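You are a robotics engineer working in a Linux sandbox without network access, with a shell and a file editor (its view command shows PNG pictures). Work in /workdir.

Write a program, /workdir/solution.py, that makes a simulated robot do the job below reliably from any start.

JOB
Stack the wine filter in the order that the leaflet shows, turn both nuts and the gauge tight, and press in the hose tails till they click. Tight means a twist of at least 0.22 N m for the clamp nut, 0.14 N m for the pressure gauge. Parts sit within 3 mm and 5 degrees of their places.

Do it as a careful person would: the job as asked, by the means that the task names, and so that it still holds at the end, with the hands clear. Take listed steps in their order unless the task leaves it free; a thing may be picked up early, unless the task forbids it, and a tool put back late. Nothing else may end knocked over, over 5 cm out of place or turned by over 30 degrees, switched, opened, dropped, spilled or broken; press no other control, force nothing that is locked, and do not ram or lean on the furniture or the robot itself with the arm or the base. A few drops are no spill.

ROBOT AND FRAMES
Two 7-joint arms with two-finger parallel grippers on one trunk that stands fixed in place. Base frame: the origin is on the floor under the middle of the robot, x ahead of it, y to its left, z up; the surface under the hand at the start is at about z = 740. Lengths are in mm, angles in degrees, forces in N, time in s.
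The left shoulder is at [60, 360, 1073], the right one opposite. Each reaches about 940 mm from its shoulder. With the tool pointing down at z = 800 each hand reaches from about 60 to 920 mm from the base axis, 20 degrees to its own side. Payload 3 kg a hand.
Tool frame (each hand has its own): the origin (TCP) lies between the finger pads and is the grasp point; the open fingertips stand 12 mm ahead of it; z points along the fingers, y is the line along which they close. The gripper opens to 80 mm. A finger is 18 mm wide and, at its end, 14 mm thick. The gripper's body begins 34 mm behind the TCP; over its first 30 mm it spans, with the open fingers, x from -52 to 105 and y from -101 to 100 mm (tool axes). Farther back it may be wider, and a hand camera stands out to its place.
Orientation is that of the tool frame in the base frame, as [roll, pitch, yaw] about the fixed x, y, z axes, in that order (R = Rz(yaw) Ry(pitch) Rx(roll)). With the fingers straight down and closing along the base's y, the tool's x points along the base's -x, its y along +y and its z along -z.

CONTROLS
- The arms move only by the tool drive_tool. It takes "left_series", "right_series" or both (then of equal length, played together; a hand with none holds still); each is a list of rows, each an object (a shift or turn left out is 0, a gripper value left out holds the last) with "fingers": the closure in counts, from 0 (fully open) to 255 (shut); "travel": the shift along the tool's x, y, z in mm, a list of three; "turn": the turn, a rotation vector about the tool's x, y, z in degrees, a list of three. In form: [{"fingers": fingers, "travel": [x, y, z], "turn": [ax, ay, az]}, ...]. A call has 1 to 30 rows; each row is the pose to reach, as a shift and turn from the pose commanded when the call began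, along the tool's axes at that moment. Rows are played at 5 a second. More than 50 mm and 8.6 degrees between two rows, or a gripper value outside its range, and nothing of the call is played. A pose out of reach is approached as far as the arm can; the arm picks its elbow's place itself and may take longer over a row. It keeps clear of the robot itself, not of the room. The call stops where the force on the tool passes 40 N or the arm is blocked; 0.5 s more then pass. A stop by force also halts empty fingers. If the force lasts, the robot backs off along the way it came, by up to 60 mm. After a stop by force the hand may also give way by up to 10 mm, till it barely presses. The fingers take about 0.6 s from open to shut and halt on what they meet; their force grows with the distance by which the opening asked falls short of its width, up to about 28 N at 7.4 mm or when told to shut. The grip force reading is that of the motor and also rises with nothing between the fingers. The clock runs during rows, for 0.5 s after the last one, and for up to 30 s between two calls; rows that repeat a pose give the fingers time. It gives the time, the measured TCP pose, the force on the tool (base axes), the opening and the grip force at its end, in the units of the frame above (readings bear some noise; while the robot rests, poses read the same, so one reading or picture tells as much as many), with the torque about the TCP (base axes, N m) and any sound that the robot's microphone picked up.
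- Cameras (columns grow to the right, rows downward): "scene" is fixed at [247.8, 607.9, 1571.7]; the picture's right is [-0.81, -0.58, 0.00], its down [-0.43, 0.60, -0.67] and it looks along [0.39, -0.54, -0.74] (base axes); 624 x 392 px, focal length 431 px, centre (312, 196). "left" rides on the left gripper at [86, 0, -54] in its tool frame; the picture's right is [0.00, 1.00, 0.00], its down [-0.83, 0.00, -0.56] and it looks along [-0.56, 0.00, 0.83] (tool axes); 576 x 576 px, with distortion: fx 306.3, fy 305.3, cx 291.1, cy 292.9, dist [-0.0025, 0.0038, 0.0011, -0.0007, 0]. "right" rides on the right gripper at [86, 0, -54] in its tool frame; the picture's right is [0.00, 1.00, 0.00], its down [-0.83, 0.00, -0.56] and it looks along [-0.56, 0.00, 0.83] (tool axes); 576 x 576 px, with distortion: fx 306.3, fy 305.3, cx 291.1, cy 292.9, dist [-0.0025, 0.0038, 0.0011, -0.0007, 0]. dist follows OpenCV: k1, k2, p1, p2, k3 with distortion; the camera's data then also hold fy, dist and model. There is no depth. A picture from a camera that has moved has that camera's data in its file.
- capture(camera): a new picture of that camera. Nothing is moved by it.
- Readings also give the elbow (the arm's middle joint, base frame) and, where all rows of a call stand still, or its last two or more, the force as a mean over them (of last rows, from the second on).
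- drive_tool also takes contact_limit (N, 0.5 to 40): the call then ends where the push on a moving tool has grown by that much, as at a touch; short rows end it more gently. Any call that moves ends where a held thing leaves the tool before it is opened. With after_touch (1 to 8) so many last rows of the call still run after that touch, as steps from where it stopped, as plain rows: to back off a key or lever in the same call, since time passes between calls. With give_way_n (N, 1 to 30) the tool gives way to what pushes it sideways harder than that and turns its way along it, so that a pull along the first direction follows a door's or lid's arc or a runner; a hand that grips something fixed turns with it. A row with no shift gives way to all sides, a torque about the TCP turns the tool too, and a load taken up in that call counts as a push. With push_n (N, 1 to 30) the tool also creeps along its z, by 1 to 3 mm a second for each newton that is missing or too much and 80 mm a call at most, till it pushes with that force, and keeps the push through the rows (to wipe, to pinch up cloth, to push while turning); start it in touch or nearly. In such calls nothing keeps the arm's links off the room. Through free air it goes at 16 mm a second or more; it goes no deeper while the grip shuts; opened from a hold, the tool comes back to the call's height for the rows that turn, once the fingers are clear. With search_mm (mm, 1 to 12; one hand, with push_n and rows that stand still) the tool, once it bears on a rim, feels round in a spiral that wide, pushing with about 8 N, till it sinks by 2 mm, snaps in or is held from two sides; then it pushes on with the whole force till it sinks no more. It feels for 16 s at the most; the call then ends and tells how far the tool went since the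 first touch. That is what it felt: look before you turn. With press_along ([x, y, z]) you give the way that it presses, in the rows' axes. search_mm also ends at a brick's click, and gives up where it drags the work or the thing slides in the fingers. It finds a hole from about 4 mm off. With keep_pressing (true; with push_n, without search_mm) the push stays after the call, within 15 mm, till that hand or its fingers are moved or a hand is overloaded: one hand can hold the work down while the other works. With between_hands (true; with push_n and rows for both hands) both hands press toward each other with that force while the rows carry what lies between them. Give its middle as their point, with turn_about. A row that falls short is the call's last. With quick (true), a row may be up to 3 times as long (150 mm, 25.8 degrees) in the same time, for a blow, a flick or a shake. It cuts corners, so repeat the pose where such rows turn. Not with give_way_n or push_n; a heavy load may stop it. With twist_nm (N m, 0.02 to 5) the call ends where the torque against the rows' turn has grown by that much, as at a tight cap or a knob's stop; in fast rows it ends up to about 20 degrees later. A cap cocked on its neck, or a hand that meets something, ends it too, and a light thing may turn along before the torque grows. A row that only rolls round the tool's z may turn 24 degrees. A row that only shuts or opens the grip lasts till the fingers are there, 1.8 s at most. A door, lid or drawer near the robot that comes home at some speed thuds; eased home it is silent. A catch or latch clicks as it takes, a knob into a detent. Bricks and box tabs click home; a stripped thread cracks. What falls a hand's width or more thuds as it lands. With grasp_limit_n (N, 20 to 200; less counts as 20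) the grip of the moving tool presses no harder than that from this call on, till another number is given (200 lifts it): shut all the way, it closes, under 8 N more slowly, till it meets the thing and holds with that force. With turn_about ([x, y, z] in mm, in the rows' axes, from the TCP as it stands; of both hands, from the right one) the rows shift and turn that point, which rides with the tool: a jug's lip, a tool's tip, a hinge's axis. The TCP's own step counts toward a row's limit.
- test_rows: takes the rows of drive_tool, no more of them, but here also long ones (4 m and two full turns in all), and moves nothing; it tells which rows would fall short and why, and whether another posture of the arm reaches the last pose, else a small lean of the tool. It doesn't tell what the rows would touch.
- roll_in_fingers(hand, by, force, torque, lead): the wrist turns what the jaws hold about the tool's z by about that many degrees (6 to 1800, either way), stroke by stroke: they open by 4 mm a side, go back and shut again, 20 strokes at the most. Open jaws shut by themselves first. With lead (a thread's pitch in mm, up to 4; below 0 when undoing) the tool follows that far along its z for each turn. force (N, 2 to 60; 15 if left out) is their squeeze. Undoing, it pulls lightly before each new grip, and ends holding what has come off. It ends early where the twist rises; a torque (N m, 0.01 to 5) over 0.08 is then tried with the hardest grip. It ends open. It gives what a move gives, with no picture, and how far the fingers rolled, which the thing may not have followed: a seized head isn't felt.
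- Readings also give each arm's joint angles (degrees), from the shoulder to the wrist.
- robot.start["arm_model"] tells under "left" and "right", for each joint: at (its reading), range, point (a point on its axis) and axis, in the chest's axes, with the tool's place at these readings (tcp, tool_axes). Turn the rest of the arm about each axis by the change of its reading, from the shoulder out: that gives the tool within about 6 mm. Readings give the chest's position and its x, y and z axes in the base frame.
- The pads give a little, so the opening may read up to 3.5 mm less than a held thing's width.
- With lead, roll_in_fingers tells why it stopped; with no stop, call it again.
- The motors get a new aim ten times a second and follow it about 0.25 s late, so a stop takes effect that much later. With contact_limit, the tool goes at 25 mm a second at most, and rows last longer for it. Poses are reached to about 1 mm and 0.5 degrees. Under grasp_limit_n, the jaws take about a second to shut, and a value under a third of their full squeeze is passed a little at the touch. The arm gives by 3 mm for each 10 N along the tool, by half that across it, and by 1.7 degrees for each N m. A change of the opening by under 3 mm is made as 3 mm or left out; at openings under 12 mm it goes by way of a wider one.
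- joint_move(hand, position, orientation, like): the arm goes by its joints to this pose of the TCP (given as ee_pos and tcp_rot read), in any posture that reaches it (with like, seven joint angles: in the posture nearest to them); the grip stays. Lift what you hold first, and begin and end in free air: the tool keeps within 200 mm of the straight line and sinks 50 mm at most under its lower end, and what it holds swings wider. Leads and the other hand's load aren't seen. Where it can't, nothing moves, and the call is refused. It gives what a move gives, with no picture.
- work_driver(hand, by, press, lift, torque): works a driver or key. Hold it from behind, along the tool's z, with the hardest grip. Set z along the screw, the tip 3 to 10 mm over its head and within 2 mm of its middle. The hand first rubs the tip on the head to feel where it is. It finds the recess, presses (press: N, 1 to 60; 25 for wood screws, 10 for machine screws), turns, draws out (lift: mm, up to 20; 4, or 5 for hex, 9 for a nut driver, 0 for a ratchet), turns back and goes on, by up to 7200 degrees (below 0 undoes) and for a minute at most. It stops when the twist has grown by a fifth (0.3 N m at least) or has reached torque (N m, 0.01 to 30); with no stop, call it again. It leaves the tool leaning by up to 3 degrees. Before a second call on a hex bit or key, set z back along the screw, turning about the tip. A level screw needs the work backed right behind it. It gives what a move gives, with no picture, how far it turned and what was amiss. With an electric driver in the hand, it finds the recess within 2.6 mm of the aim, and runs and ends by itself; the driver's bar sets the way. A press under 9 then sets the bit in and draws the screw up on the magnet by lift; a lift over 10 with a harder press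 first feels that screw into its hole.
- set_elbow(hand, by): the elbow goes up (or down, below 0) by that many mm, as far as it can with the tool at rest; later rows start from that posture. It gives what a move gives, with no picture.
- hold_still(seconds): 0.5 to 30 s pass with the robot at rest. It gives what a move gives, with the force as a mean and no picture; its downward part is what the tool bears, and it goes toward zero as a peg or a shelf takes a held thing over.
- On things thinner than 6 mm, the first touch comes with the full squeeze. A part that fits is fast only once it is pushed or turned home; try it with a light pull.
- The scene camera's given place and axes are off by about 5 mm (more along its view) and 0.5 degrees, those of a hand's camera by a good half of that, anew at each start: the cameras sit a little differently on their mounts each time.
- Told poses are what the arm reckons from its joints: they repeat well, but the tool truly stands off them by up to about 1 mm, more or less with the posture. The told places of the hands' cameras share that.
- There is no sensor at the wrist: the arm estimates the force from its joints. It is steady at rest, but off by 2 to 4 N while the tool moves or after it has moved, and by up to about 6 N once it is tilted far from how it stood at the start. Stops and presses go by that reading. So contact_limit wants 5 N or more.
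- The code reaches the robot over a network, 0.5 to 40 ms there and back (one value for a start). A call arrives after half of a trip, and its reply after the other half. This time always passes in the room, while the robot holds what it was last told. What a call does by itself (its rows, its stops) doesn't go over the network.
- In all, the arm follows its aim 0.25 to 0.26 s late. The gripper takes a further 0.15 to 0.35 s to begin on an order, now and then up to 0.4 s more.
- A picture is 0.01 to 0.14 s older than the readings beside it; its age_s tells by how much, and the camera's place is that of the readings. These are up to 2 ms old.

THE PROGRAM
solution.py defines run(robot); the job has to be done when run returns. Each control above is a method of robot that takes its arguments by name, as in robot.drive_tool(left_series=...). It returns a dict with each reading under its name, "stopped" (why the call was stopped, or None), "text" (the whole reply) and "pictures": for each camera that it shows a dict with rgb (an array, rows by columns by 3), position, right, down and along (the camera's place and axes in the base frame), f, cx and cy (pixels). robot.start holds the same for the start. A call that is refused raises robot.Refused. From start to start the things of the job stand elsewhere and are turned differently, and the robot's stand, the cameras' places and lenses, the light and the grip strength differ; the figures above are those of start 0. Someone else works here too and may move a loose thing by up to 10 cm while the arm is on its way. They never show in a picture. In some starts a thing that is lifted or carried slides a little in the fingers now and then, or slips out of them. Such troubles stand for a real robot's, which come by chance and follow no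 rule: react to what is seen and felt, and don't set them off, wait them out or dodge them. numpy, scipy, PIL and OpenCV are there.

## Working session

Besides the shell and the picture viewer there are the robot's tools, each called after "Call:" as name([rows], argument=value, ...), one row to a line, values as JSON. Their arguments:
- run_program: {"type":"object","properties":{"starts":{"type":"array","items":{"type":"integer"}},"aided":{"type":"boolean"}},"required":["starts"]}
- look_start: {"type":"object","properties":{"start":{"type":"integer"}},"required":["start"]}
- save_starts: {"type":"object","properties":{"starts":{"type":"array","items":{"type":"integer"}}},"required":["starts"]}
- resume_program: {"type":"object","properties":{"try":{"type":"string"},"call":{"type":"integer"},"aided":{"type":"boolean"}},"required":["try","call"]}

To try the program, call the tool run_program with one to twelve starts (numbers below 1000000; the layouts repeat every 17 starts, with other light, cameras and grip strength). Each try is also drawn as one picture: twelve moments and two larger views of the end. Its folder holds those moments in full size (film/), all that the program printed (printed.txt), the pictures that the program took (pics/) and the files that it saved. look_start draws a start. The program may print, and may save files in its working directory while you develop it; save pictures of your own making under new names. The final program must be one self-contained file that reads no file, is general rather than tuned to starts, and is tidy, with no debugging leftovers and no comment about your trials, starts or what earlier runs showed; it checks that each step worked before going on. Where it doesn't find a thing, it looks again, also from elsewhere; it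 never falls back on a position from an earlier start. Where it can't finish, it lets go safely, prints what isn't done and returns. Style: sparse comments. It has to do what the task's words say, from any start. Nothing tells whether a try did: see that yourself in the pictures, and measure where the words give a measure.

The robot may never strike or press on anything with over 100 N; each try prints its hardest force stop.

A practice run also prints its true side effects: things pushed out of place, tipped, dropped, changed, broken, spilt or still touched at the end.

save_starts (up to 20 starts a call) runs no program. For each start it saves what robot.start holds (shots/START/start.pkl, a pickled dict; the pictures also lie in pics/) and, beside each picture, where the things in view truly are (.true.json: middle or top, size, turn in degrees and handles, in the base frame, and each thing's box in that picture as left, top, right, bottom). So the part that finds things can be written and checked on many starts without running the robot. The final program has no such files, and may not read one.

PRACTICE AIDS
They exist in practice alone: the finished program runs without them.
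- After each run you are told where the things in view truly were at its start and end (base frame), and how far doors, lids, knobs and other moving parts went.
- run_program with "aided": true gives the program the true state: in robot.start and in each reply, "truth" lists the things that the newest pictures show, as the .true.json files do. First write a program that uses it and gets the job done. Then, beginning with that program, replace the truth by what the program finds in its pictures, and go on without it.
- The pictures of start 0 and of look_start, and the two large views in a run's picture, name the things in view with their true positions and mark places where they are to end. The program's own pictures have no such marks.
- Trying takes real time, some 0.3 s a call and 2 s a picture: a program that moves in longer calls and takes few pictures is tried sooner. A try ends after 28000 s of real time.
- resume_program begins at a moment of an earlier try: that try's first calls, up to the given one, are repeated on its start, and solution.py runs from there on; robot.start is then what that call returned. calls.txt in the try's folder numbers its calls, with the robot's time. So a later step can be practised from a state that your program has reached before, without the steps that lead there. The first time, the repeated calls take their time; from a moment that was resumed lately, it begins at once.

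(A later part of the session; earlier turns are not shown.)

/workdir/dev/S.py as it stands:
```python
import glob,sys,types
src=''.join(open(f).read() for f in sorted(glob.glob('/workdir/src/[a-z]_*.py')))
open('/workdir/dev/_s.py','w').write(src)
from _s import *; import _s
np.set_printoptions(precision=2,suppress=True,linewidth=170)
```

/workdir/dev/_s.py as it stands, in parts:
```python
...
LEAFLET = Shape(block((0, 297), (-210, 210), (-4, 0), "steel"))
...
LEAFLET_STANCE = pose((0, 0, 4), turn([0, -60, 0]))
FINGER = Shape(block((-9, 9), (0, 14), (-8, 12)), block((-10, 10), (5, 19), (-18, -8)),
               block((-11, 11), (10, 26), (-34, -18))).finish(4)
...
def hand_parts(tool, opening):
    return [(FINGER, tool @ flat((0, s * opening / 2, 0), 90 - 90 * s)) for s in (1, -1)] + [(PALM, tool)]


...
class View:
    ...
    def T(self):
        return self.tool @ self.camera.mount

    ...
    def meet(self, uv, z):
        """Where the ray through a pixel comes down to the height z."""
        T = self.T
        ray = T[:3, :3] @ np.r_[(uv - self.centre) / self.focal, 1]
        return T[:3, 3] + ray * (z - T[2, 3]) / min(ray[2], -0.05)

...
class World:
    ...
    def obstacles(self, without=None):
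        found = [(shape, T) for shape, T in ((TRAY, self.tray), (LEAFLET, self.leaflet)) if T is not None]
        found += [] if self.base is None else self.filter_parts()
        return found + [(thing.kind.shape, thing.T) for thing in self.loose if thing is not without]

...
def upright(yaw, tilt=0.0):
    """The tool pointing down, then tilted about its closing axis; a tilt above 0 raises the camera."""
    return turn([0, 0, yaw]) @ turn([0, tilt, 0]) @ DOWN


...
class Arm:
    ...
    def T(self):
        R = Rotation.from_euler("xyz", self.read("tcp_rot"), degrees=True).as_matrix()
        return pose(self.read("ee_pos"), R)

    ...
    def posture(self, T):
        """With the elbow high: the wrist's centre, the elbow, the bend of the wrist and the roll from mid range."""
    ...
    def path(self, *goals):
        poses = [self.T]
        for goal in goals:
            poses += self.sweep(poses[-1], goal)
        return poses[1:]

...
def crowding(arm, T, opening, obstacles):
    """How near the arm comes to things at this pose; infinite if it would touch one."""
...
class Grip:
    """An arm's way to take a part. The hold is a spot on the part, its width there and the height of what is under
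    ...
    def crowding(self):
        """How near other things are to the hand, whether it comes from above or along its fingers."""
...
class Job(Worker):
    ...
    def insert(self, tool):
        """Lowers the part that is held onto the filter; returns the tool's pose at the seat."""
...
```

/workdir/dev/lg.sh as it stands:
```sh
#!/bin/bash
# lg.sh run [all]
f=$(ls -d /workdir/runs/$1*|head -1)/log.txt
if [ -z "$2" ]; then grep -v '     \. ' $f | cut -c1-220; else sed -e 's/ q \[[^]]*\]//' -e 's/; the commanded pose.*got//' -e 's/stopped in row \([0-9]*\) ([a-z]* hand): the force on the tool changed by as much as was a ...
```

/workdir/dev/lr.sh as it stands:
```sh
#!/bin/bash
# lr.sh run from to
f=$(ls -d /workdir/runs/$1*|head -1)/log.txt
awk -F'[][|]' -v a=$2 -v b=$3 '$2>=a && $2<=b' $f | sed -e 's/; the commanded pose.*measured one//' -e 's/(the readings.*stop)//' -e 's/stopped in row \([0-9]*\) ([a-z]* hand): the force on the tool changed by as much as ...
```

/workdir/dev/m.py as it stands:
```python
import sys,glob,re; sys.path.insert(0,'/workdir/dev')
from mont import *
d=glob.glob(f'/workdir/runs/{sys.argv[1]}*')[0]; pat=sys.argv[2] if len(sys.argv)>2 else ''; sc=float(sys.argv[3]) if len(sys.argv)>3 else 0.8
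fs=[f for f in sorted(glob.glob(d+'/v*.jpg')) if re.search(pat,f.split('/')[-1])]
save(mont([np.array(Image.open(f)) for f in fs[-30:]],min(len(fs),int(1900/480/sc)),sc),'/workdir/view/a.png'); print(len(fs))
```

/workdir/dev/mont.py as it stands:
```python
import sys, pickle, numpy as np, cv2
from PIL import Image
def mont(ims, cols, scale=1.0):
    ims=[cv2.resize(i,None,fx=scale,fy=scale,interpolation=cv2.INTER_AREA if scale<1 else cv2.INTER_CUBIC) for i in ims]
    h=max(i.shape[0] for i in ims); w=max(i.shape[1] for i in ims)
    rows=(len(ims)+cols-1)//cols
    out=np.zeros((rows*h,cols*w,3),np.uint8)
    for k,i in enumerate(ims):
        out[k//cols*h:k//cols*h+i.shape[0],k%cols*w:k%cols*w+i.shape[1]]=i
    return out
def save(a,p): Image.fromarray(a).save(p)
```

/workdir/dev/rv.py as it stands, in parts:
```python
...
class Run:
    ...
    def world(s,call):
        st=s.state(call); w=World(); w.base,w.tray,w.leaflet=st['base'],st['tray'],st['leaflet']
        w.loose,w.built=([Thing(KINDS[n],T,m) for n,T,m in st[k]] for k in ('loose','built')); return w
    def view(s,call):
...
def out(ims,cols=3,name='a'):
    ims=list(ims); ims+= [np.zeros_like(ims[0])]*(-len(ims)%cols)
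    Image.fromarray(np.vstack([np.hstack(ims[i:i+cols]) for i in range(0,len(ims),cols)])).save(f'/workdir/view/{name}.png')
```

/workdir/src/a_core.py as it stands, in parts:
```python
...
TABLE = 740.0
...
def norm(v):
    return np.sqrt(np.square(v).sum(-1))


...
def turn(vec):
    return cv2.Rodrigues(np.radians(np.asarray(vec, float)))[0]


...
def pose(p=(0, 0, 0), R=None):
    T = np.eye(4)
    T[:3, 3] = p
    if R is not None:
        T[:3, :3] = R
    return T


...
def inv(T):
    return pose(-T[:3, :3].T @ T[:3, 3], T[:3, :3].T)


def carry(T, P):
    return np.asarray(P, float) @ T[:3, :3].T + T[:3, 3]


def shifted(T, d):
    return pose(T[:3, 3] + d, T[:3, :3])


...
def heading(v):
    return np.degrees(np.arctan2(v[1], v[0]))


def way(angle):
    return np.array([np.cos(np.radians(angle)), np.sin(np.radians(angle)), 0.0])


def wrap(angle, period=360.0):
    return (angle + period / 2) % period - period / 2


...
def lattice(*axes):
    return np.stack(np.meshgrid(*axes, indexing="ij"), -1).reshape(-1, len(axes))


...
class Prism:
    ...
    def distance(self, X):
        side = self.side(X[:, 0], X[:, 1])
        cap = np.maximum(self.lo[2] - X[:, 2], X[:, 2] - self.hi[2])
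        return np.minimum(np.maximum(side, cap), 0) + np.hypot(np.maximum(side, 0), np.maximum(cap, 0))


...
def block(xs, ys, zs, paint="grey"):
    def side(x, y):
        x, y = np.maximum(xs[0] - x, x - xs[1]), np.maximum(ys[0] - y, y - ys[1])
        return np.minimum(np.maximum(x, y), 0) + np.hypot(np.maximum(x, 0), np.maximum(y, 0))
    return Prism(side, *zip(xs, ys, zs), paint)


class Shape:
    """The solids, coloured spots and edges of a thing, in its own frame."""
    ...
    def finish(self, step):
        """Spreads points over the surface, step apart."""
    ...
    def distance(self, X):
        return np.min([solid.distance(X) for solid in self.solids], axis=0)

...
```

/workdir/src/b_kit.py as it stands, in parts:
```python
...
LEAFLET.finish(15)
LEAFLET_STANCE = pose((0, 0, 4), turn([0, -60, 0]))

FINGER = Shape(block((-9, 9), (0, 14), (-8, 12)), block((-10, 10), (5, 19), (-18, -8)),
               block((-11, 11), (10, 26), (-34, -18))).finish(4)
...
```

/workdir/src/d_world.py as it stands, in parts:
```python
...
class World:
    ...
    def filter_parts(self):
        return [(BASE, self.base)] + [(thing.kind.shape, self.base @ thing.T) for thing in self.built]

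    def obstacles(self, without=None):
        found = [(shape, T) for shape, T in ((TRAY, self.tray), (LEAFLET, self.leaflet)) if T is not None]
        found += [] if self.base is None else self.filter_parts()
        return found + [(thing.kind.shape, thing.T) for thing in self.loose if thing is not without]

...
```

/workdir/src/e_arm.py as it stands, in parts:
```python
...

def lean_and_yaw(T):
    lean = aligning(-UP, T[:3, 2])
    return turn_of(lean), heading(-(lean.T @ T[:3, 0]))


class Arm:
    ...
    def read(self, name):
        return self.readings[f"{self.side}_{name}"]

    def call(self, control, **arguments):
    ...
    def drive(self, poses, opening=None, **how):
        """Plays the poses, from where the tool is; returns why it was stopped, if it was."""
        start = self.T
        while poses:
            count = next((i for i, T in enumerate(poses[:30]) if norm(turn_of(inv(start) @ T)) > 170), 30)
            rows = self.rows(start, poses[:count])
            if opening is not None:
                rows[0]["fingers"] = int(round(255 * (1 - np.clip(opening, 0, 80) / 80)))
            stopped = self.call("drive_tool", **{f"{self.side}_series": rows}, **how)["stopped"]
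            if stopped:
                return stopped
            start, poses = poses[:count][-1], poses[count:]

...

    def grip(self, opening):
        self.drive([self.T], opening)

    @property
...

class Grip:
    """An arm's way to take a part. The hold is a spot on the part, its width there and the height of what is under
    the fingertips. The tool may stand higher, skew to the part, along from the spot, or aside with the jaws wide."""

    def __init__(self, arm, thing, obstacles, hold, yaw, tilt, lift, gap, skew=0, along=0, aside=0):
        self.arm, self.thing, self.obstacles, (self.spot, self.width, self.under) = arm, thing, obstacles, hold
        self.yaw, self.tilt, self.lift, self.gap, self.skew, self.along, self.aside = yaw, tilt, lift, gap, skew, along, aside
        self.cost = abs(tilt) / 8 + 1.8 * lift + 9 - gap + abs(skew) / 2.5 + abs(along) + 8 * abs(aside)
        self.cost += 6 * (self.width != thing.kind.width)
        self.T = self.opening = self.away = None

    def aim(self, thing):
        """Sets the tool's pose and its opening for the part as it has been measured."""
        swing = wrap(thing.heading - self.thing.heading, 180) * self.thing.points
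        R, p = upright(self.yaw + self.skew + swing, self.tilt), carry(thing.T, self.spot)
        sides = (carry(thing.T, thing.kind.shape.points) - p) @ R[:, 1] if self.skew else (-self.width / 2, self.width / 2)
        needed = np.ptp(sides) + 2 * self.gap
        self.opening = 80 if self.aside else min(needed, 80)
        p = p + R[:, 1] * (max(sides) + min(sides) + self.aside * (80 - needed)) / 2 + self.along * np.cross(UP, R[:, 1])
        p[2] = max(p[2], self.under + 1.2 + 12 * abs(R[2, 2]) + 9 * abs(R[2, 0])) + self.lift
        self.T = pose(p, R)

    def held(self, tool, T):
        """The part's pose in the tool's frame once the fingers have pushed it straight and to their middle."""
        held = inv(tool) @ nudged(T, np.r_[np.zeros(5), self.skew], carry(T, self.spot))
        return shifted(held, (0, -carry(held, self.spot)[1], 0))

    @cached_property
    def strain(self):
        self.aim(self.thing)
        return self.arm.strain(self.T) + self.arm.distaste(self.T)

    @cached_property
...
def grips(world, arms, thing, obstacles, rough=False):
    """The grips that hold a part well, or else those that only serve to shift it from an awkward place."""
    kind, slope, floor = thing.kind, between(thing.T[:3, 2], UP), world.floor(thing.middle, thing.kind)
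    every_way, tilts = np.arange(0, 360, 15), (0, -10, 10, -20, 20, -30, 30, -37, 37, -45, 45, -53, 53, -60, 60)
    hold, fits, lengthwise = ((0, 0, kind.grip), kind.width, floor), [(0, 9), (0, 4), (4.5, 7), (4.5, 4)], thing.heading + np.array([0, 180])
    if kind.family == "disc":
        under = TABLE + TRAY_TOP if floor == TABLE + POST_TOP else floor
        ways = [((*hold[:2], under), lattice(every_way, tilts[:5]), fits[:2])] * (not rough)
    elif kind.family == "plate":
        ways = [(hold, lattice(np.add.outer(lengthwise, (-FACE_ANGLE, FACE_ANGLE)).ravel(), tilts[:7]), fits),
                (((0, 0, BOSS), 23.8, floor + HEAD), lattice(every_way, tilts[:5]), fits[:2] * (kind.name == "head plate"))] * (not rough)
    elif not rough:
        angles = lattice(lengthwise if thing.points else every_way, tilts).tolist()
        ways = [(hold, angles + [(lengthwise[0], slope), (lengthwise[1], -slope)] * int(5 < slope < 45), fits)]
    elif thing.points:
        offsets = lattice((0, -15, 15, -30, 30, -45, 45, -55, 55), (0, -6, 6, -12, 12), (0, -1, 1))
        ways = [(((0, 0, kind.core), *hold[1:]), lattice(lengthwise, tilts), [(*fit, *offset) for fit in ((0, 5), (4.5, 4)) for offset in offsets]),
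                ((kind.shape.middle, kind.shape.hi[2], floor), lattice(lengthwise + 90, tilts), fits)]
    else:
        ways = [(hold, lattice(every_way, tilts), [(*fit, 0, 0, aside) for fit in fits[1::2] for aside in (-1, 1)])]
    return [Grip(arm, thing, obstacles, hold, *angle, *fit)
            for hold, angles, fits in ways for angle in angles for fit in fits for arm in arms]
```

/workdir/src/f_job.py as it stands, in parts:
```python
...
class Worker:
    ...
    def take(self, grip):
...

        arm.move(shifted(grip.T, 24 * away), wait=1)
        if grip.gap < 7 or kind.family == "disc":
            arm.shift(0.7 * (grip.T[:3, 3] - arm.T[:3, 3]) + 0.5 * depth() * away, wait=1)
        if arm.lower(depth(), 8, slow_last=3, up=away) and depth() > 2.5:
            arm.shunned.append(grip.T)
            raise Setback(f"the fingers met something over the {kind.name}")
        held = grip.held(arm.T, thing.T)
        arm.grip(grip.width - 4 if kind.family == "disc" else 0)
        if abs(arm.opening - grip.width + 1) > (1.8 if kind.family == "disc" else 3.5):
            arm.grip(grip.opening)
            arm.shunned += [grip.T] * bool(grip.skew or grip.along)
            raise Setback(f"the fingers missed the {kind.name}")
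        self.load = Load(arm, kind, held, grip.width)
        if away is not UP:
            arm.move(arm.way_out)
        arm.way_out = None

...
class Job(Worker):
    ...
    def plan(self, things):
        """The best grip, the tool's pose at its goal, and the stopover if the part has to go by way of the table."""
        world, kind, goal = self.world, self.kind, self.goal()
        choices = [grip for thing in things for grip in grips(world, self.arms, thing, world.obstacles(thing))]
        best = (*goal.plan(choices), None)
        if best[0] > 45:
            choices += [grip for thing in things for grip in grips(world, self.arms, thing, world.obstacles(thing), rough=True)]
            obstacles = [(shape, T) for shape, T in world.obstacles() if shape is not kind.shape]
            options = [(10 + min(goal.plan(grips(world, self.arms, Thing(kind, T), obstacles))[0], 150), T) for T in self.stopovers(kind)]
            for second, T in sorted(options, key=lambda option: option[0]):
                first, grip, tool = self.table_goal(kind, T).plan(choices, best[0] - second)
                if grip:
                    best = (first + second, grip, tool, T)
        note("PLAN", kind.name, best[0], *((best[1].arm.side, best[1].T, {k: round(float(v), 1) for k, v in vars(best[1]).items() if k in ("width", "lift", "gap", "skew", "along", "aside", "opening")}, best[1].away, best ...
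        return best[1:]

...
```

```bash
cd /workdir; for r in runs/025*; do echo $r $(grep -c "joint" $r/log.txt) joint_moves; grep -n "passed its limit\|blocked" $r/log.txt | cut -c1-200; done; dev/lg.sh 025_start156 | awk '/PLAN green/{f=1} f' | head -24
```

```text
runs/025_start156 3 joint_moves
runs/025_start158 6 joint_moves
680:[524|705]     . r drive 5  {'contact_limit': 28} [591.2  97.8 784.4]y179.1l[ -0.01 -65.51] F [0.1 1.1 2.9] [-0.27  0.04 -0.13] w 20.70 35.70 q [  35   49   15  102 -120   55  -34] stopped in row 5
runs/025_start162 3 joint_moves
runs/025_start166 6 joint_moves
877:[674|905]     . r drive 3  {'contact_limit': 28} [542.9  48.6 785.1]y-179.2l[ -1.01 -60.24] F [4.2 4.2 4. ] [-0.15  0.61  0.01] w 20.80 33.70 q [-70 -82 112 121 -33 -11 -59] stopped in row 3 (righ
[521|716] PLAN green tail 99.71 right [ 897.87 -104.7   756.05]y-137.7l[ 30.27 -33.3 ] {'width': 21.6, 'lift': 0.0, 'gap': 5.0, 'skew': 45.0, 'along': -12.0, 'aside': 0.0, 'opening': 52.6} [-0.52 -0.48  0.71] [388.09  11
[527|740]   sized green tail [910.5  -94.71 749.51] slope 90.06 [0.59 0.6 ]
[527|740]   laid [910.24 -94.85 750.74] [0.51 0.61]
[532|746] SETBACK the fingers missed the green tail
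[540|758] world: leaflet [795. 180. 744.]r[ -6.28 -59.77 -10.88] tray [ 639.92 -234.44  739.16]r[ 0.01 -0.    0.09]
[540|758]     green tail [915.49 -66.31 750.8 ] 90 0.75
[540|758] PLAN green tail inf [921.49 -90.58 750.8 ]r[-79.37  62.15  79.37] stopover None
[540|758] SETBACK there is no way to get at the green tail
[546|780] world: leaflet [795. 180. 744.]r[ -6.28 -59.77 -10.88] tray [ 639.92 -234.44  739.16]r[ 0.01 -0.    0.09]
[546|780]     green tail [915.14 -66.29 750.8 ] 90 0.74
[546|780] PLAN green tail inf [921.59 -90.44 750.8 ]r[-80.15  61.55  80.15] stopover None
[546|780] SETBACK there is no way to get at the green tail
[552|803] world: leaflet [795. 180. 744.]r[ -6.28 -59.77 -10.88] tray [ 639.92 -234.44  739.16]r[ 0.01 -0.    0.09]
[552|803]     green tail [915.32 -66.52 750.8 ] 90 0.77
[552|803] PLAN green tail inf [921.64 -90.71 750.8 ]r[-79.93  61.72  79.93] stopover None
[552|803] SETBACK there is no way to get at the green tail
[558|825] world: leaflet [795. 180. 744.]r[ -6.28 -59.77 -10.88] tray [ 639.92 -234.44  739.16]r[ 0.01 -0.    0.09]
[558|825]     green tail [915.06 -66.98 750.8 ] 90 0.73
[558|825] PLAN green tail inf [921.26 -91.19 750.8 ]r[-79.72  61.88  79.72] stopover None
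[558|825] SETBACK there is no way to get at the green tail
[564|849] world: leaflet [795. 180. 744.]r[ -6.28 -59.77 -10.88] tray [ 639.92 -234.44  739.16]r[ 0.01 -0.    0.09]
[564|849]     green tail [915.17 -66.52 750.8 ] 90 0.75
[564|849] PLAN green tail inf [921.47 -90.72 750.8 ]r[-79.89  61.75  79.89] stopover None
[564|849] SETBACK there is no way to get at the green tail
```

View /workdir/runs/025_start156/film.png

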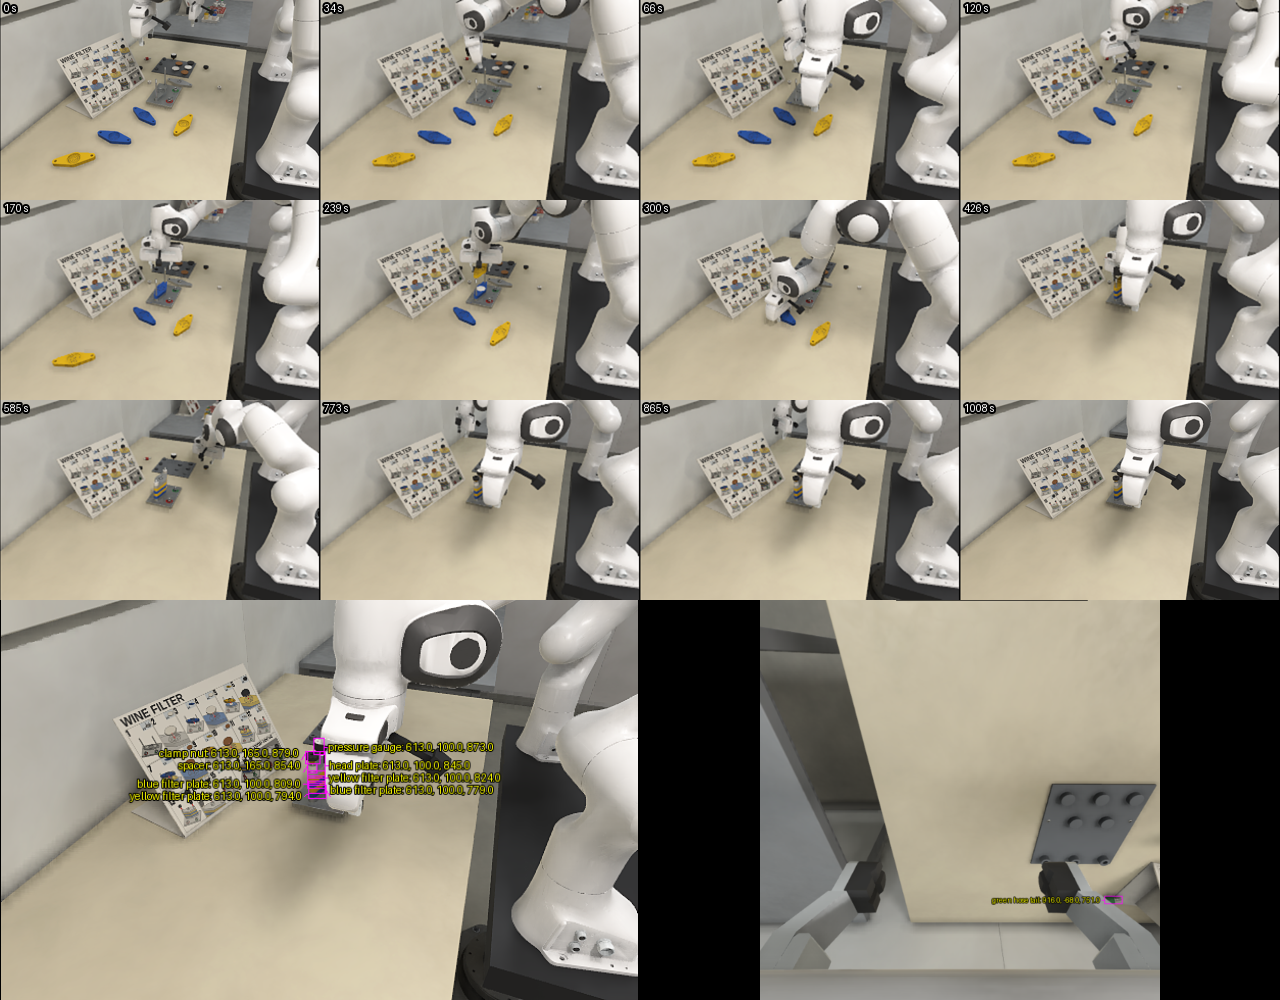

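```bash
cd /workdir; cat dev/h3.py; dev/lr.sh 025_start156 521 533 190; python dev/m.py 025_start156 '_527_' 1.3; cat > /tmp/c.py <<'E'
import sys; sys.path.insert(0,'/workdir/dev')
from rv import *
r=Run('025_start156'); caps=[int(l.split()[0]) for l in open(r.d+'/calls.txt') if 'capture' in l]; print([c for c in caps if 520<c<545])
out([np.ascontiguousarray(r.view(c).rgb[::-1,::-1]) for c in caps if 520<c<541][:4],4)
E
cd dev; python /tmp/c.py
```

```text
from rv import *
import time,_s
_s._log=sys.stdout
class R: start={}
L=pickle.load(open('layouts.pkl','rb'))
for k in map(int,sys.argv[1:]):
    st=L[k]; j=Job(R); w=j.world; w.base,w.tray,w.leaflet=st['base'],st['tray'],st['leaflet']
    w.loose=[Thing(KINDS[n],T,m) for n,T,m in st['loose'] if 'tail' in n]
    for n in LEAFLET_ORDER[:15]: w.built.append(Thing(KINDS[n],Seat(w,KINDS[n]).T))
    for n in LEAFLET_ORDER[15:]:
        j.kind=KINDS[n]; j.seat=Seat(w,j.kind); t=[t for t in w.loose if t.kind is j.kind]; t0=time.time()
        print(k,end=' '); j.plan(t); print('     ',round(time.time()-t0),'s')
        w.loose.remove(t[0]); w.built.append(Thing(j.kind,j.seat.T))
[521|716] . r drive 2 [530.2 151.6 954.4]y0.3l[ 0.15 -9.9 ] F [ 0.3 1.4 -0.7] w 79.90 0.00 q [ 38 30 13 97 -18 49 60] 
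[521|716] PLAN green tail 99.71 right [ 897.87 -104.7 756.05]y-137.7l[ 30.27 -33.3 ] {'width': 21.6, 'lift': 0.0, 'gap': 5.0, 'skew': 45.0, 'along': -12.0, 'aside': 0.0, 'opening': 52.6} [-0
[522|716] . r test_ 24 [530.2 151.6 954.4]y0.3l[ 0.15 -9.9 ] F [ 0.3 1.4 -0.7] w 79.90 0.00 q [ 38 30 13 97 -18 49 60] {'every row is in reach': ''}
[523|716] . r test_ 23 [530.2 151.6 954.4]y0.3l[ 0.15 -9.9 ] F [ 0.3 1.4 -0.7] w 79.90 0.00 q [ 38 30 13 97 -18 49 60] {'every row is in reach': ''}
[524|739] . r drive 25 87 [ 838. -159.1 837.8]y-137.7l[ 30.2 -33.36] F [ 1.6 -1.7 0.6] w 53.00 0.00 q [-3 56 25 84 45 7 99] 
[526|740] . r drive 4 87 [ 876.5 -124.2 786.1]y-138.7l[ 29.85 -33.81] F [ 1.2 -0.2 -0.1] w 53.00 0.00 q [ 6 70 18 63 41 11 107] 
[527|740] sized green tail [910.5 -94.71 749.51] slope 90.06 [0.59 0.6 ]
[527|740] laid [910.24 -94.85 750.74] [0.51 0.61]
[528|741] . r drive 2 [ 885.5 -117.1 773.2]y-138.7l[ 29.85 -33.81] F [ 1.6 -0.7 1.4] w 53.00 0.10 q [ 9 75 15 56 40 13 110] 
[529|742] . r drive 2 [ 888.2 -113.7 769.8]y-138.7l[ 29.85 -33.81] F [ 3. -0.5 0.8] w 53.00 0.10 q [ 10 76 14 54 39 14 112] 
[530|744] . r drive 3 {'contact_limit': 8} [ 898.2 -104.6 755.5]y-138.7l[ 29.85 -33.81] F [ 2.8 -1.4 -0.1] w 53.00 0.10 q [ 12 84 11 42 36 18 117] 
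[531|745] . r drive 1 255 [ 898.3 -104.9 755.4]y-138.7l[ 29.85 -33.81] F [ 2. -1.5 0.5] w 0.00 26.20 q [ 12 84 11 42 36 18 117] 
[532|746] . r drive 1 87 [ 898.3 -104.9 755.5]y-138.7l[ 29.85 -33.81] F [ 2. -1.5 0.4] w 52.70 0.00 q [ 12 84 11 42 36 18 117] 
[532|746] SETBACK the fingers missed the green tail
[533|748] . r drive 3 [ 838.2 -158.3 838.6]y-137.7l[ 30.11 -33.31] F [ 2. -0.8 1.9] w 52.70 0.00 q [ 0 55 21 83 52 9 95] 
1
[525, 527, 537, 540, 543]
```

View /workdir/view/a.png

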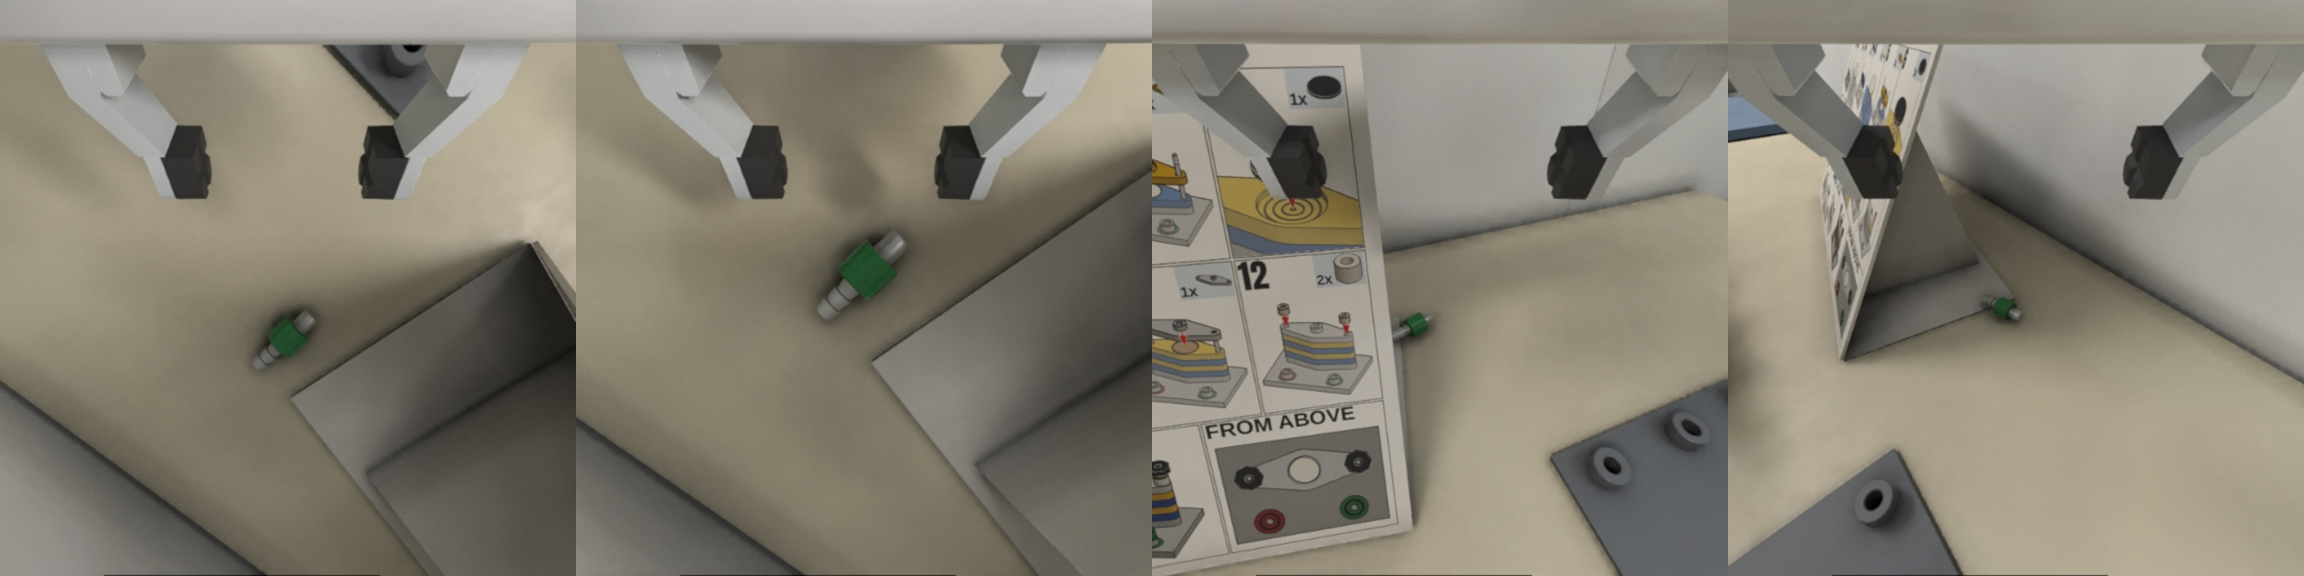

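```bash
cd /workdir/dev; cat > /tmp/c.py <<'E'
import sys; sys.path.insert(0,'/workdir/dev')
from rv import *
r=Run('025_start156'); w=r.world(521)
class R: start={}
j=Job(R); arm=j.right
t=[t for t in w.loose if 'green' in t.kind.name][0]; print(t.T[:3,3],t.heading, w.leaflet[:3,3], heading(w.leaflet[:3,1]))
# stand corners from the picture at 525 (shown turned by 180)
v=r.view(525); F=w.leaflet@inv(LEAFLET_STANCE)
for uv in ((291,397),(532,242),(368,472),(437,575),(575,343)):
    p=v.meet(575-np.array(uv,float),TABLE+2); print(uv,p,carry(inv(F),p))
v=r.view(540)
for uv in ((1846-1728,358),(2011-1728,298),(1976-1728,263),(1868-1728,297)):
    p=v.meet(575-np.array(uv,float),TABLE+2); print(uv,p,carry(inv(F),p))
def clear(T,o):
    P=np.vstack([carry(at,s.points) for s,at in hand_parts(T,o)]); d=LEAFLET.distance(carry(inv(w.leaflet),P)); k=d.argmin()
    return d[k],carry(inv(T),P[k]),P[2*len(FINGER.points):,2].min()-TABLE
for back in (8,16,24):
  for skew in (0,15,22,30,37):
    best=[]
    for tilt in (30,37,45,53,60):
      for roll in (0,-6,6,-12,12):
        R_=upright(t.heading+180+skew,0)@turn([roll,0,0]); R_=turn(R_[:3,1]*0+upright(t.heading+180+skew)[:,1]*tilt)@R_
        if R_[0,2]<0: R_=turn(-upright(t.heading+180+skew)[:,1]*2*tilt)@R_
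        p=carry(t.T,(0,0,20))-back*way(t.heading+skew); p[2]=756+abs(roll)/3; T=pose(p,R_)
        span=norm(arm.posture(T)[0]-arm.shoulder); d,q,h=clear(T,40)
        if span<718 and h>1: best.append((round(d,1),tilt,roll,round(span),q.round(),round(h)))
    print(back,skew,max(best,key=lambda b:b[0]) if best else None)
E
python /tmp/c.py
```

```text
[884.5  -93.33 750.8 ] -2.7303762966833713 [795. 180. 744.] 78.00000000000001
(291, 397) [940.02 -60.22 742.  ] [ 191.79 -204.82    2.  ]
(532, 242) [753.93 -19.89 742.  ] [   1.39 -204.06    2.  ]
(368, 472) [946.35  24.04 742.  ] [ 180.47 -121.08    2.  ]
(437, 575) [976.17 132.81 742.  ] [187.03  -8.49   2.  ]
(575, 343) [778.29  55.86 742.  ] [   9.47 -124.9     2.  ]
(118, 358) [758.24 -18.63 742.  ] [   5.34 -201.93    2.  ]
(283, 298) [937.77 -56.57 742.  ] [ 188.83 -201.71    2.  ]
(248, 263) [945.12  27.53 742.  ] [ 178.54 -117.93    2.  ]
(140, 297) [806.79  54.66 742.  ] [  37.59 -120.15    2.  ]
8 0 (np.float64(-1.6), 30, 12, 717, array([ -10., -101., -108.]), 21)
8 15 (np.float64(-1.5), 53, 6, 717, array([ 20., -98., -94.]), 3)
8 22 (np.float64(2.4), 45, 12, 714, array([  20., -101.,  -87.]), 13)
8 30 (np.float64(12.3), 53, 12, 718, array([  20., -101.,  -66.]), 4)
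8 37 (np.float64(10.7), 45, 6, 716, array([  20., -101.,  -73.]), 12)
16 0 (np.float64(-1.7), 45, 6, 704, array([  32.,  -78., -116.]), 12)
16 15 (np.float64(-1.5), 45, -6, 704, array([  28.,  -78., -112.]), 12)
16 22 (np.float64(4.4), 53, 12, 712, array([  20., -101.,  -73.]), 4)
16 30 (np.float64(12.5), 53, 12, 709, array([  20., -101.,  -59.]), 4)
16 37 (np.float64(19.2), 53, 12, 711, array([  20., -101.,  -45.]), 4)
24 0 (np.float64(-1.7), 45, 6, 695, array([  32.,  -64., -112.]), 12)
24 15 (np.float64(-1.2), 53, 12, 694, array([ 20., -98., -73.]), 4)
24 22 (np.float64(4.3), 53, 12, 699, array([  20., -101.,  -59.]), 4)
24 30 (np.float64(12.6), 53, 12, 702, array([  20., -101.,  -52.]), 4)
24 37 (np.float64(19.5), 53, 12, 705, array([  20., -101.,  -34.]), 4)
```

```bash
cd /workdir; python - <<'E'
p='src/e_arm.py'; s=open(p).read()
a=s.index('class Grip:'); b=s.index('    def held(self, tool, T):')
s=s[:a]+'''class Grip:
    """An arm's way to take a part. The hold is a spot on the part, its width there and the height of what is under
    the fingertips. The tool may stand higher, skew to the part, short of the spot, rolled to one side, or aside with
    the jaws wide."""

    def __init__(self, arm, thing, obstacles, hold, yaw, tilt, lift, gap, skew=0, short=0, roll=0, aside=0):
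        self.arm, self.thing, self.obstacles, (self.spot, self.width, self.under) = arm, thing, obstacles, hold
        self.yaw, self.tilt, self.lift, self.gap = yaw, tilt, lift, gap
        self.skew, self.short, self.roll, self.aside = skew, short, roll, aside
        self.cost = abs(tilt) / 8 + 1.8 * lift + 9 - gap + (skew / 8) ** 2 + short + abs(roll) / 2 + 8 * abs(aside)
        self.cost += 6 * (self.width != thing.kind.width)
        self.T = self.opening = self.away = None

    def aim(self, thing):
        """Sets the tool's pose and its opening for the part as it has been measured."""
        yaw = self.yaw + self.skew + wrap(thing.heading - self.thing.heading, 180) * self.thing.points
        R, p, across = turn(self.roll * way(yaw)) @ upright(yaw, self.tilt), carry(thing.T, self.spot), way(yaw + 90)
        sides = (carry(thing.T, thing.kind.shape.points) - p) @ across if self.skew else (-self.width / 2, self.width / 2)
        needed = np.ptp(sides) + 2 * self.gap
        self.opening = 80 if self.aside else min(needed, 80)
        p = p + across * (max(sides) + min(sides) + self.aside * (80 - needed)) / 2 + self.short * np.sign(self.tilt) * way(yaw)
        p[2] = max(p[2], self.under + 1.2 + np.abs(R[2]) @ (9, self.opening / 2 + 11, 12)) + self.lift
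        self.T = pose(p, R)

'''+s[b:]
s=s.replace("offsets = lattice((0, -15, 15, -30, 30, -45, 45, -55, 55), (0, -6, 6, -12, 12), (0, -1, 1))","offsets = lattice((0, -15, 15, -27, 27, -36, 36, -45, 45), (0, 7), (0, -8, 8), (0, -1, 1))")
s=s.replace("[(*fit, 0, 0, aside) for fit","[(*fit, 0, 0, 0, aside) for fit")
s=s.replace('''    def grip(self, opening):
        self.drive([self.T], opening)
''','''    def grip(self, opening, slowly=False):
        steps = np.arange(self.opening, opening, -3.5)[1:] if slowly else []
        self.call("drive_tool", **{f"{self.side}_series": [{"fingers": closure(width)} for width in (*steps, opening)]})
''')
s=s.replace('''rows[0]["fingers"] = int(round(255 * (1 - np.clip(opening, 0, 80) / 80)))''','''rows[0]["fingers"] = closure(opening)''')
s=s.replace('''def lean_and_yaw(T):''','''def closure(opening):
    return int(round(255 * (1 - np.clip(opening, 0, 80) / 80)))


def lean_and_yaw(T):''')
open(p,'w').write(s)
p='src/f_job.py'; s=open(p).read()
s=s.replace('''        arm.grip(grip.width - 4 if kind.family == "disc" else 0)
''','''        if grip.skew or grip.aside:
            arm.grip(grip.width, slowly=True)
        arm.grip(grip.width - 4 if kind.family == "disc" else 0)
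''').replace("bool(grip.skew or grip.along)","bool(grip.skew or grip.short)").replace('"skew", "along", "aside"','"skew", "short", "roll", "aside"')
open(p,'w').write(s)
p='src/b_kit.py'; s=open(p).read()
s=s.replace('''LEAFLET_STANCE = pose((0, 0, 4), turn([0, -60, 0]))
''','''LEAFLET_STANCE = pose((0, 0, 4), turn([0, -60, 0]))
LEAFLET_STAND = Shape(block((0, 190), (-205, 205), (0, 2)), block((100, 185), (-125, 125), (0, 170))).finish(50)
''')
open(p,'w').write(s)
p='src/d_world.py'; s=open(p).read()
s=s.replace('''        found += [] if self.base is None else self.filter_parts()
''','''        found += [] if self.leaflet is None else [(LEAFLET_STAND, self.leaflet @ inv(LEAFLET_STANCE))]
        found += [] if self.base is None else self.filter_parts()
''')
open(p,'w').write(s)
E
cd dev; python h3.py 3 9 13 7 2>&1 | cut -c1-330
```

```text
3 [0|0] PLAN red tail 25.89 right [ 848.84 -278.17  756.09]y42.7l[ 20.36 -22.04] {'width': 21.6, 'lift': 0.0, 'gap': 9.0, 'skew': 0.0, 'short': 0.0, 'roll': 0.0, 'aside': 0.0, 'opening': 39.6} [0. 0. 1.] [544.01 155.98 786.68]y135.1l[-42.42 -42.53] stopover None
      1 s
3 [0|0] PLAN green tail 125.79 right [893.41 -89.68 762.57]y-143.3l[ 38.83 -36.68] {'width': 21.6, 'lift': 0.0, 'gap': 5.0, 'skew': 45.0, 'short': 7.0, 'roll': -8.0, 'aside': -1.0, 'opening': 80.0} [-0.55 -0.58  0.6 ] [391.62  -8.38 760.11]y-135.0l[ 37.48 -37.48] stopover [382.32 -17.68 750.8 ]r[-35.18  84.92  35.18]
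      23 s
9 [0|0] PLAN red tail 68.98 right [ 919.95 -281.96  763.15]y136.1l[-19.29 -32.43] {'width': 21.6, 'lift': 0.0, 'gap': 5.0, 'skew': 15.0, 'short': 0.0, 'roll': -8.0, 'aside': 1.0, 'opening': 80.0} [0. 0. 1.] [440.     4.85 766.13]y90.0l[-37.   0.] stopover [440.   25.  750.8]r[ 69.28  69.28 -69.28]
      15 s
9 [0|0] PLAN green tail 24.14 left [ 426.32 -211.32  756.09]y-90.5l[-30.     0.26] {'width': 21.6, 'lift': 0.0, 'gap': 9.0, 'skew': 0.0, 'short': 0.0, 'roll': 0.0, 'aside': 0.0, 'opening': 39.6} [0. 0. 1.] [595.04  -6.48 787.7 ]y-112.4l[ 55.69 -22.67] stopover None
      3 s
13 [0|0] PLAN red tail 43.86 right [815.24 -82.46 754.58]y63.0l[ 8.91 -4.54] {'width': 50.0, 'lift': 0.0, 'gap': 9.0, 'skew': 0.0, 'short': 0.0, 'roll': 0.0, 'aside': 0.0, 'opening': 68.0} [0. 0. 1.] [400.8    0.8  754.41]y45.0l[-5.3  5.3] stopover [382.32  17.68 750.8 ]r[ 35.18  84.92 -35.18]
      17 s
13 [0|0] PLAN green tail 27.37 right [ 682.88 -426.28  756.09]y-33.5l[-16.56 -25.01] {'width': 21.6, 'lift': 0.0, 'gap': 9.0, 'skew': 0.0, 'short': 0.0, 'roll': 0.0, 'aside': 0.0, 'opening': 39.6} [0. 0. 1.] [542.81  48.46 786.48]y179.8l[ -0.13 -60.01] stopover None
      1 s
7 [0|0] PLAN red tail 37.11 right [ 652.73 -517.27  760.59]y-9.6l[ -5.02 -29.58] {'width': 21.6, 'lift': 4.5, 'gap': 7.0, 'skew': 0.0, 'short': 0.0, 'roll': 0.0, 'aside': 0.0, 'opening': 35.6} [0. 0. 1.] [544.15  10.44 787.1 ]y112.5l[-55.43 -22.96] stopover None
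      1 s
7 [0|0] PLAN green tail 41.53 right [ 777.17 -473.34  760.59]y67.6l[ 27.74 -11.42] {'width': 21.6, 'lift': 4.5, 'gap': 4.0, 'skew': 0.0, 'short': 0.0, 'roll': 0.0, 'aside': 0.0, 'opening': 29.6} [0. 0. 1.] [ 538.14 -102.61  787.11]y-180.0l[  0.01 -59.97] stopover None
      2 s
```

```bash
cd /workdir/dev; cat > /tmp/c.py <<'E'
import sys; sys.path.insert(0,'/workdir/dev')
from rv import *
r=Run('025_start156'); w=r.world(521)
class R: start={}
j=Job(R); arm=j.right
t=[t for t in w.loose if 'green' in t.kind.name][0]; ob=w.obstacles(t)
for skew in (27,36,45):
 for short in (0,7,12):
  for roll in (0,-8,-12):
   o=[]
   for tilt in (37,45,53):
    g=Grip(arm,t,ob,((0,0,20),21.6,TABLE),t.heading+180,tilt,0,5,skew,short,roll); s=g.strain
    wr,_,bend,ro=arm.posture(g.T)
    o.append(f"z{g.T[2,3]:.0f} sp{norm(wr-arm.shoulder):.0f} b{bend:.0f} c"+"/".join(f"{crowding(arm,shifted(g.T,-d*g.T[:3,2]),g.opening,ob):.0f}" for d in (0,30,65,115)))
   print(skew,short,roll,' | '.join(o))
E
python /tmp/c.py
```

```text
27 0 0 z756 sp721 b25 cinf/inf/inf/0 | z756 sp717 b11 cinf/inf/inf/0 | z756 sp744 b11 cinf/inf/inf/0
27 0 -8 z760 sp722 b28 cinf/inf/inf/0 | z760 sp720 b19 cinf/inf/inf/0 | z760 sp736 b13 c16/10/4/0
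27 0 -12 z763 sp722 b30 cinf/inf/inf/0 | z762 sp721 b21 c10/8/5/0 | z762 sp732 b15 c10/5/1/0
27 7 0 z756 sp714 b19 cinf/inf/inf/0 | z756 sp711 b8 cinf/inf/inf/0 | z756 sp757 b14 cinf/inf/7/0
27 7 -8 z760 sp716 b23 cinf/inf/inf/0 | z760 sp713 b13 cinf/inf/5/0 | z760 sp743 b15 c15/8/1/0
27 7 -12 z763 sp717 b26 cinf/inf/8/0 | z762 sp714 b16 c8/7/1/0 | z762 sp735 b16 c9/5/0/0
27 12 0 z756 sp710 b16 cinf/inf/inf/0 | z756 sp706 b6 cinf/inf/9/0 | z756 sp758 b15 cinf/inf/2/0
27 12 -8 z760 sp711 b21 cinf/inf/inf/0 | z760 sp708 b12 cinf/inf/1/0 | z760 sp735 b14 cinf/9/0/0
27 12 -12 z763 sp713 b24 c8/9/4/0 | z762 sp709 b15 c7/7/0/0 | z762 sp721 b15 c8/4/0/0
36 0 0 z756 sp723 b28 cinf/inf/inf/0 | z756 sp720 b20 c7/6/3/0 | z756 sp728 b14 cinf/2/0/0
36 0 -8 z761 sp726 b33 c4/4/2/0 | z761 sp721 b25 c2/2/0/0 | z760 sp724 b20 c6/1/0/0
36 0 -12 z763 sp728 b36 c1/1/1/0 | z763 sp721 b28 c1/1/0/0 | z763 sp723 b22 c4/0/0/0
36 7 0 z756 sp717 b24 cinf/inf/9/0 | z756 sp716 b15 c5/4/1/0 | z756 sp733 b16 cinf/1/0/0
36 7 -8 z761 sp720 b33 c3/2/1/0 | z761 sp717 b22 c1/1/0/0 | z760 sp722 b20 c6/1/0/0
36 7 -12 z763 sp722 b36 c1/1/0/0 | z763 sp717 b26 c1/1/0/0 | z763 sp719 b21 c4/0/0/0
36 12 0 z756 sp713 b22 cinf/inf/2/0 | z756 sp711 b14 c4/3/0/0 | z756 sp726 b15 cinf/1/0/0
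36 12 -8 z761 sp716 b29 c2/2/0/0 | z761 sp712 b20 c1/1/0/0 | z760 sp715 b17 c6/0/0/0
36 12 -12 z763 sp718 b33 c1/1/0/0 | z763 sp713 b24 c1/0/0/0 | z763 sp713 b20 c4/0/0/0
45 0 0 z756 sp728 b32 c2/1/0/0 | z756 sp722 b26 c1/0/0/0 | z756 sp722 b22 cinf/0/0/0
45 0 -8 z761 sp733 b39 c0/0/0/0 | z761 sp725 b33 c0/0/0/0 | z761 sp721 b28 c5/0/0/0
45 0 -12 z764 sp736 b42 c0/0/0/0 | z763 sp727 b36 c1/0/0/0 | z763 sp722 b31 c3/0/0/0
45 7 0 z756 sp722 b32 c1/1/0/0 | z756 sp720 b26 c1/0/0/0 | z756 sp723 b23 cinf/0/0/0
45 7 -8 z761 sp727 b39 c0/0/0/0 | z761 sp720 b33 c0/0/0/0 | z761 sp721 b29 c5/0/0/0
45 7 -12 z764 sp730 b42 c0/0/0/0 | z763 sp722 b36 c1/0/0/0 | z763 sp720 b32 c3/0/0/0
45 12 0 z756 sp718 b30 c0/0/0/0 | z756 sp715 b23 c1/0/0/0 | z756 sp717 b21 cinf/0/0/0
45 12 -8 z761 sp723 b39 c0/0/0/0 | z761 sp718 b31 c0/0/0/0 | z761 sp716 b27 c5/0/0/0
45 12 -12 z764 sp726 b42 c0/0/0/0 | z763 sp719 b36 c1/0/0/0 | z763 sp716 b30 c3/0/0/0
```

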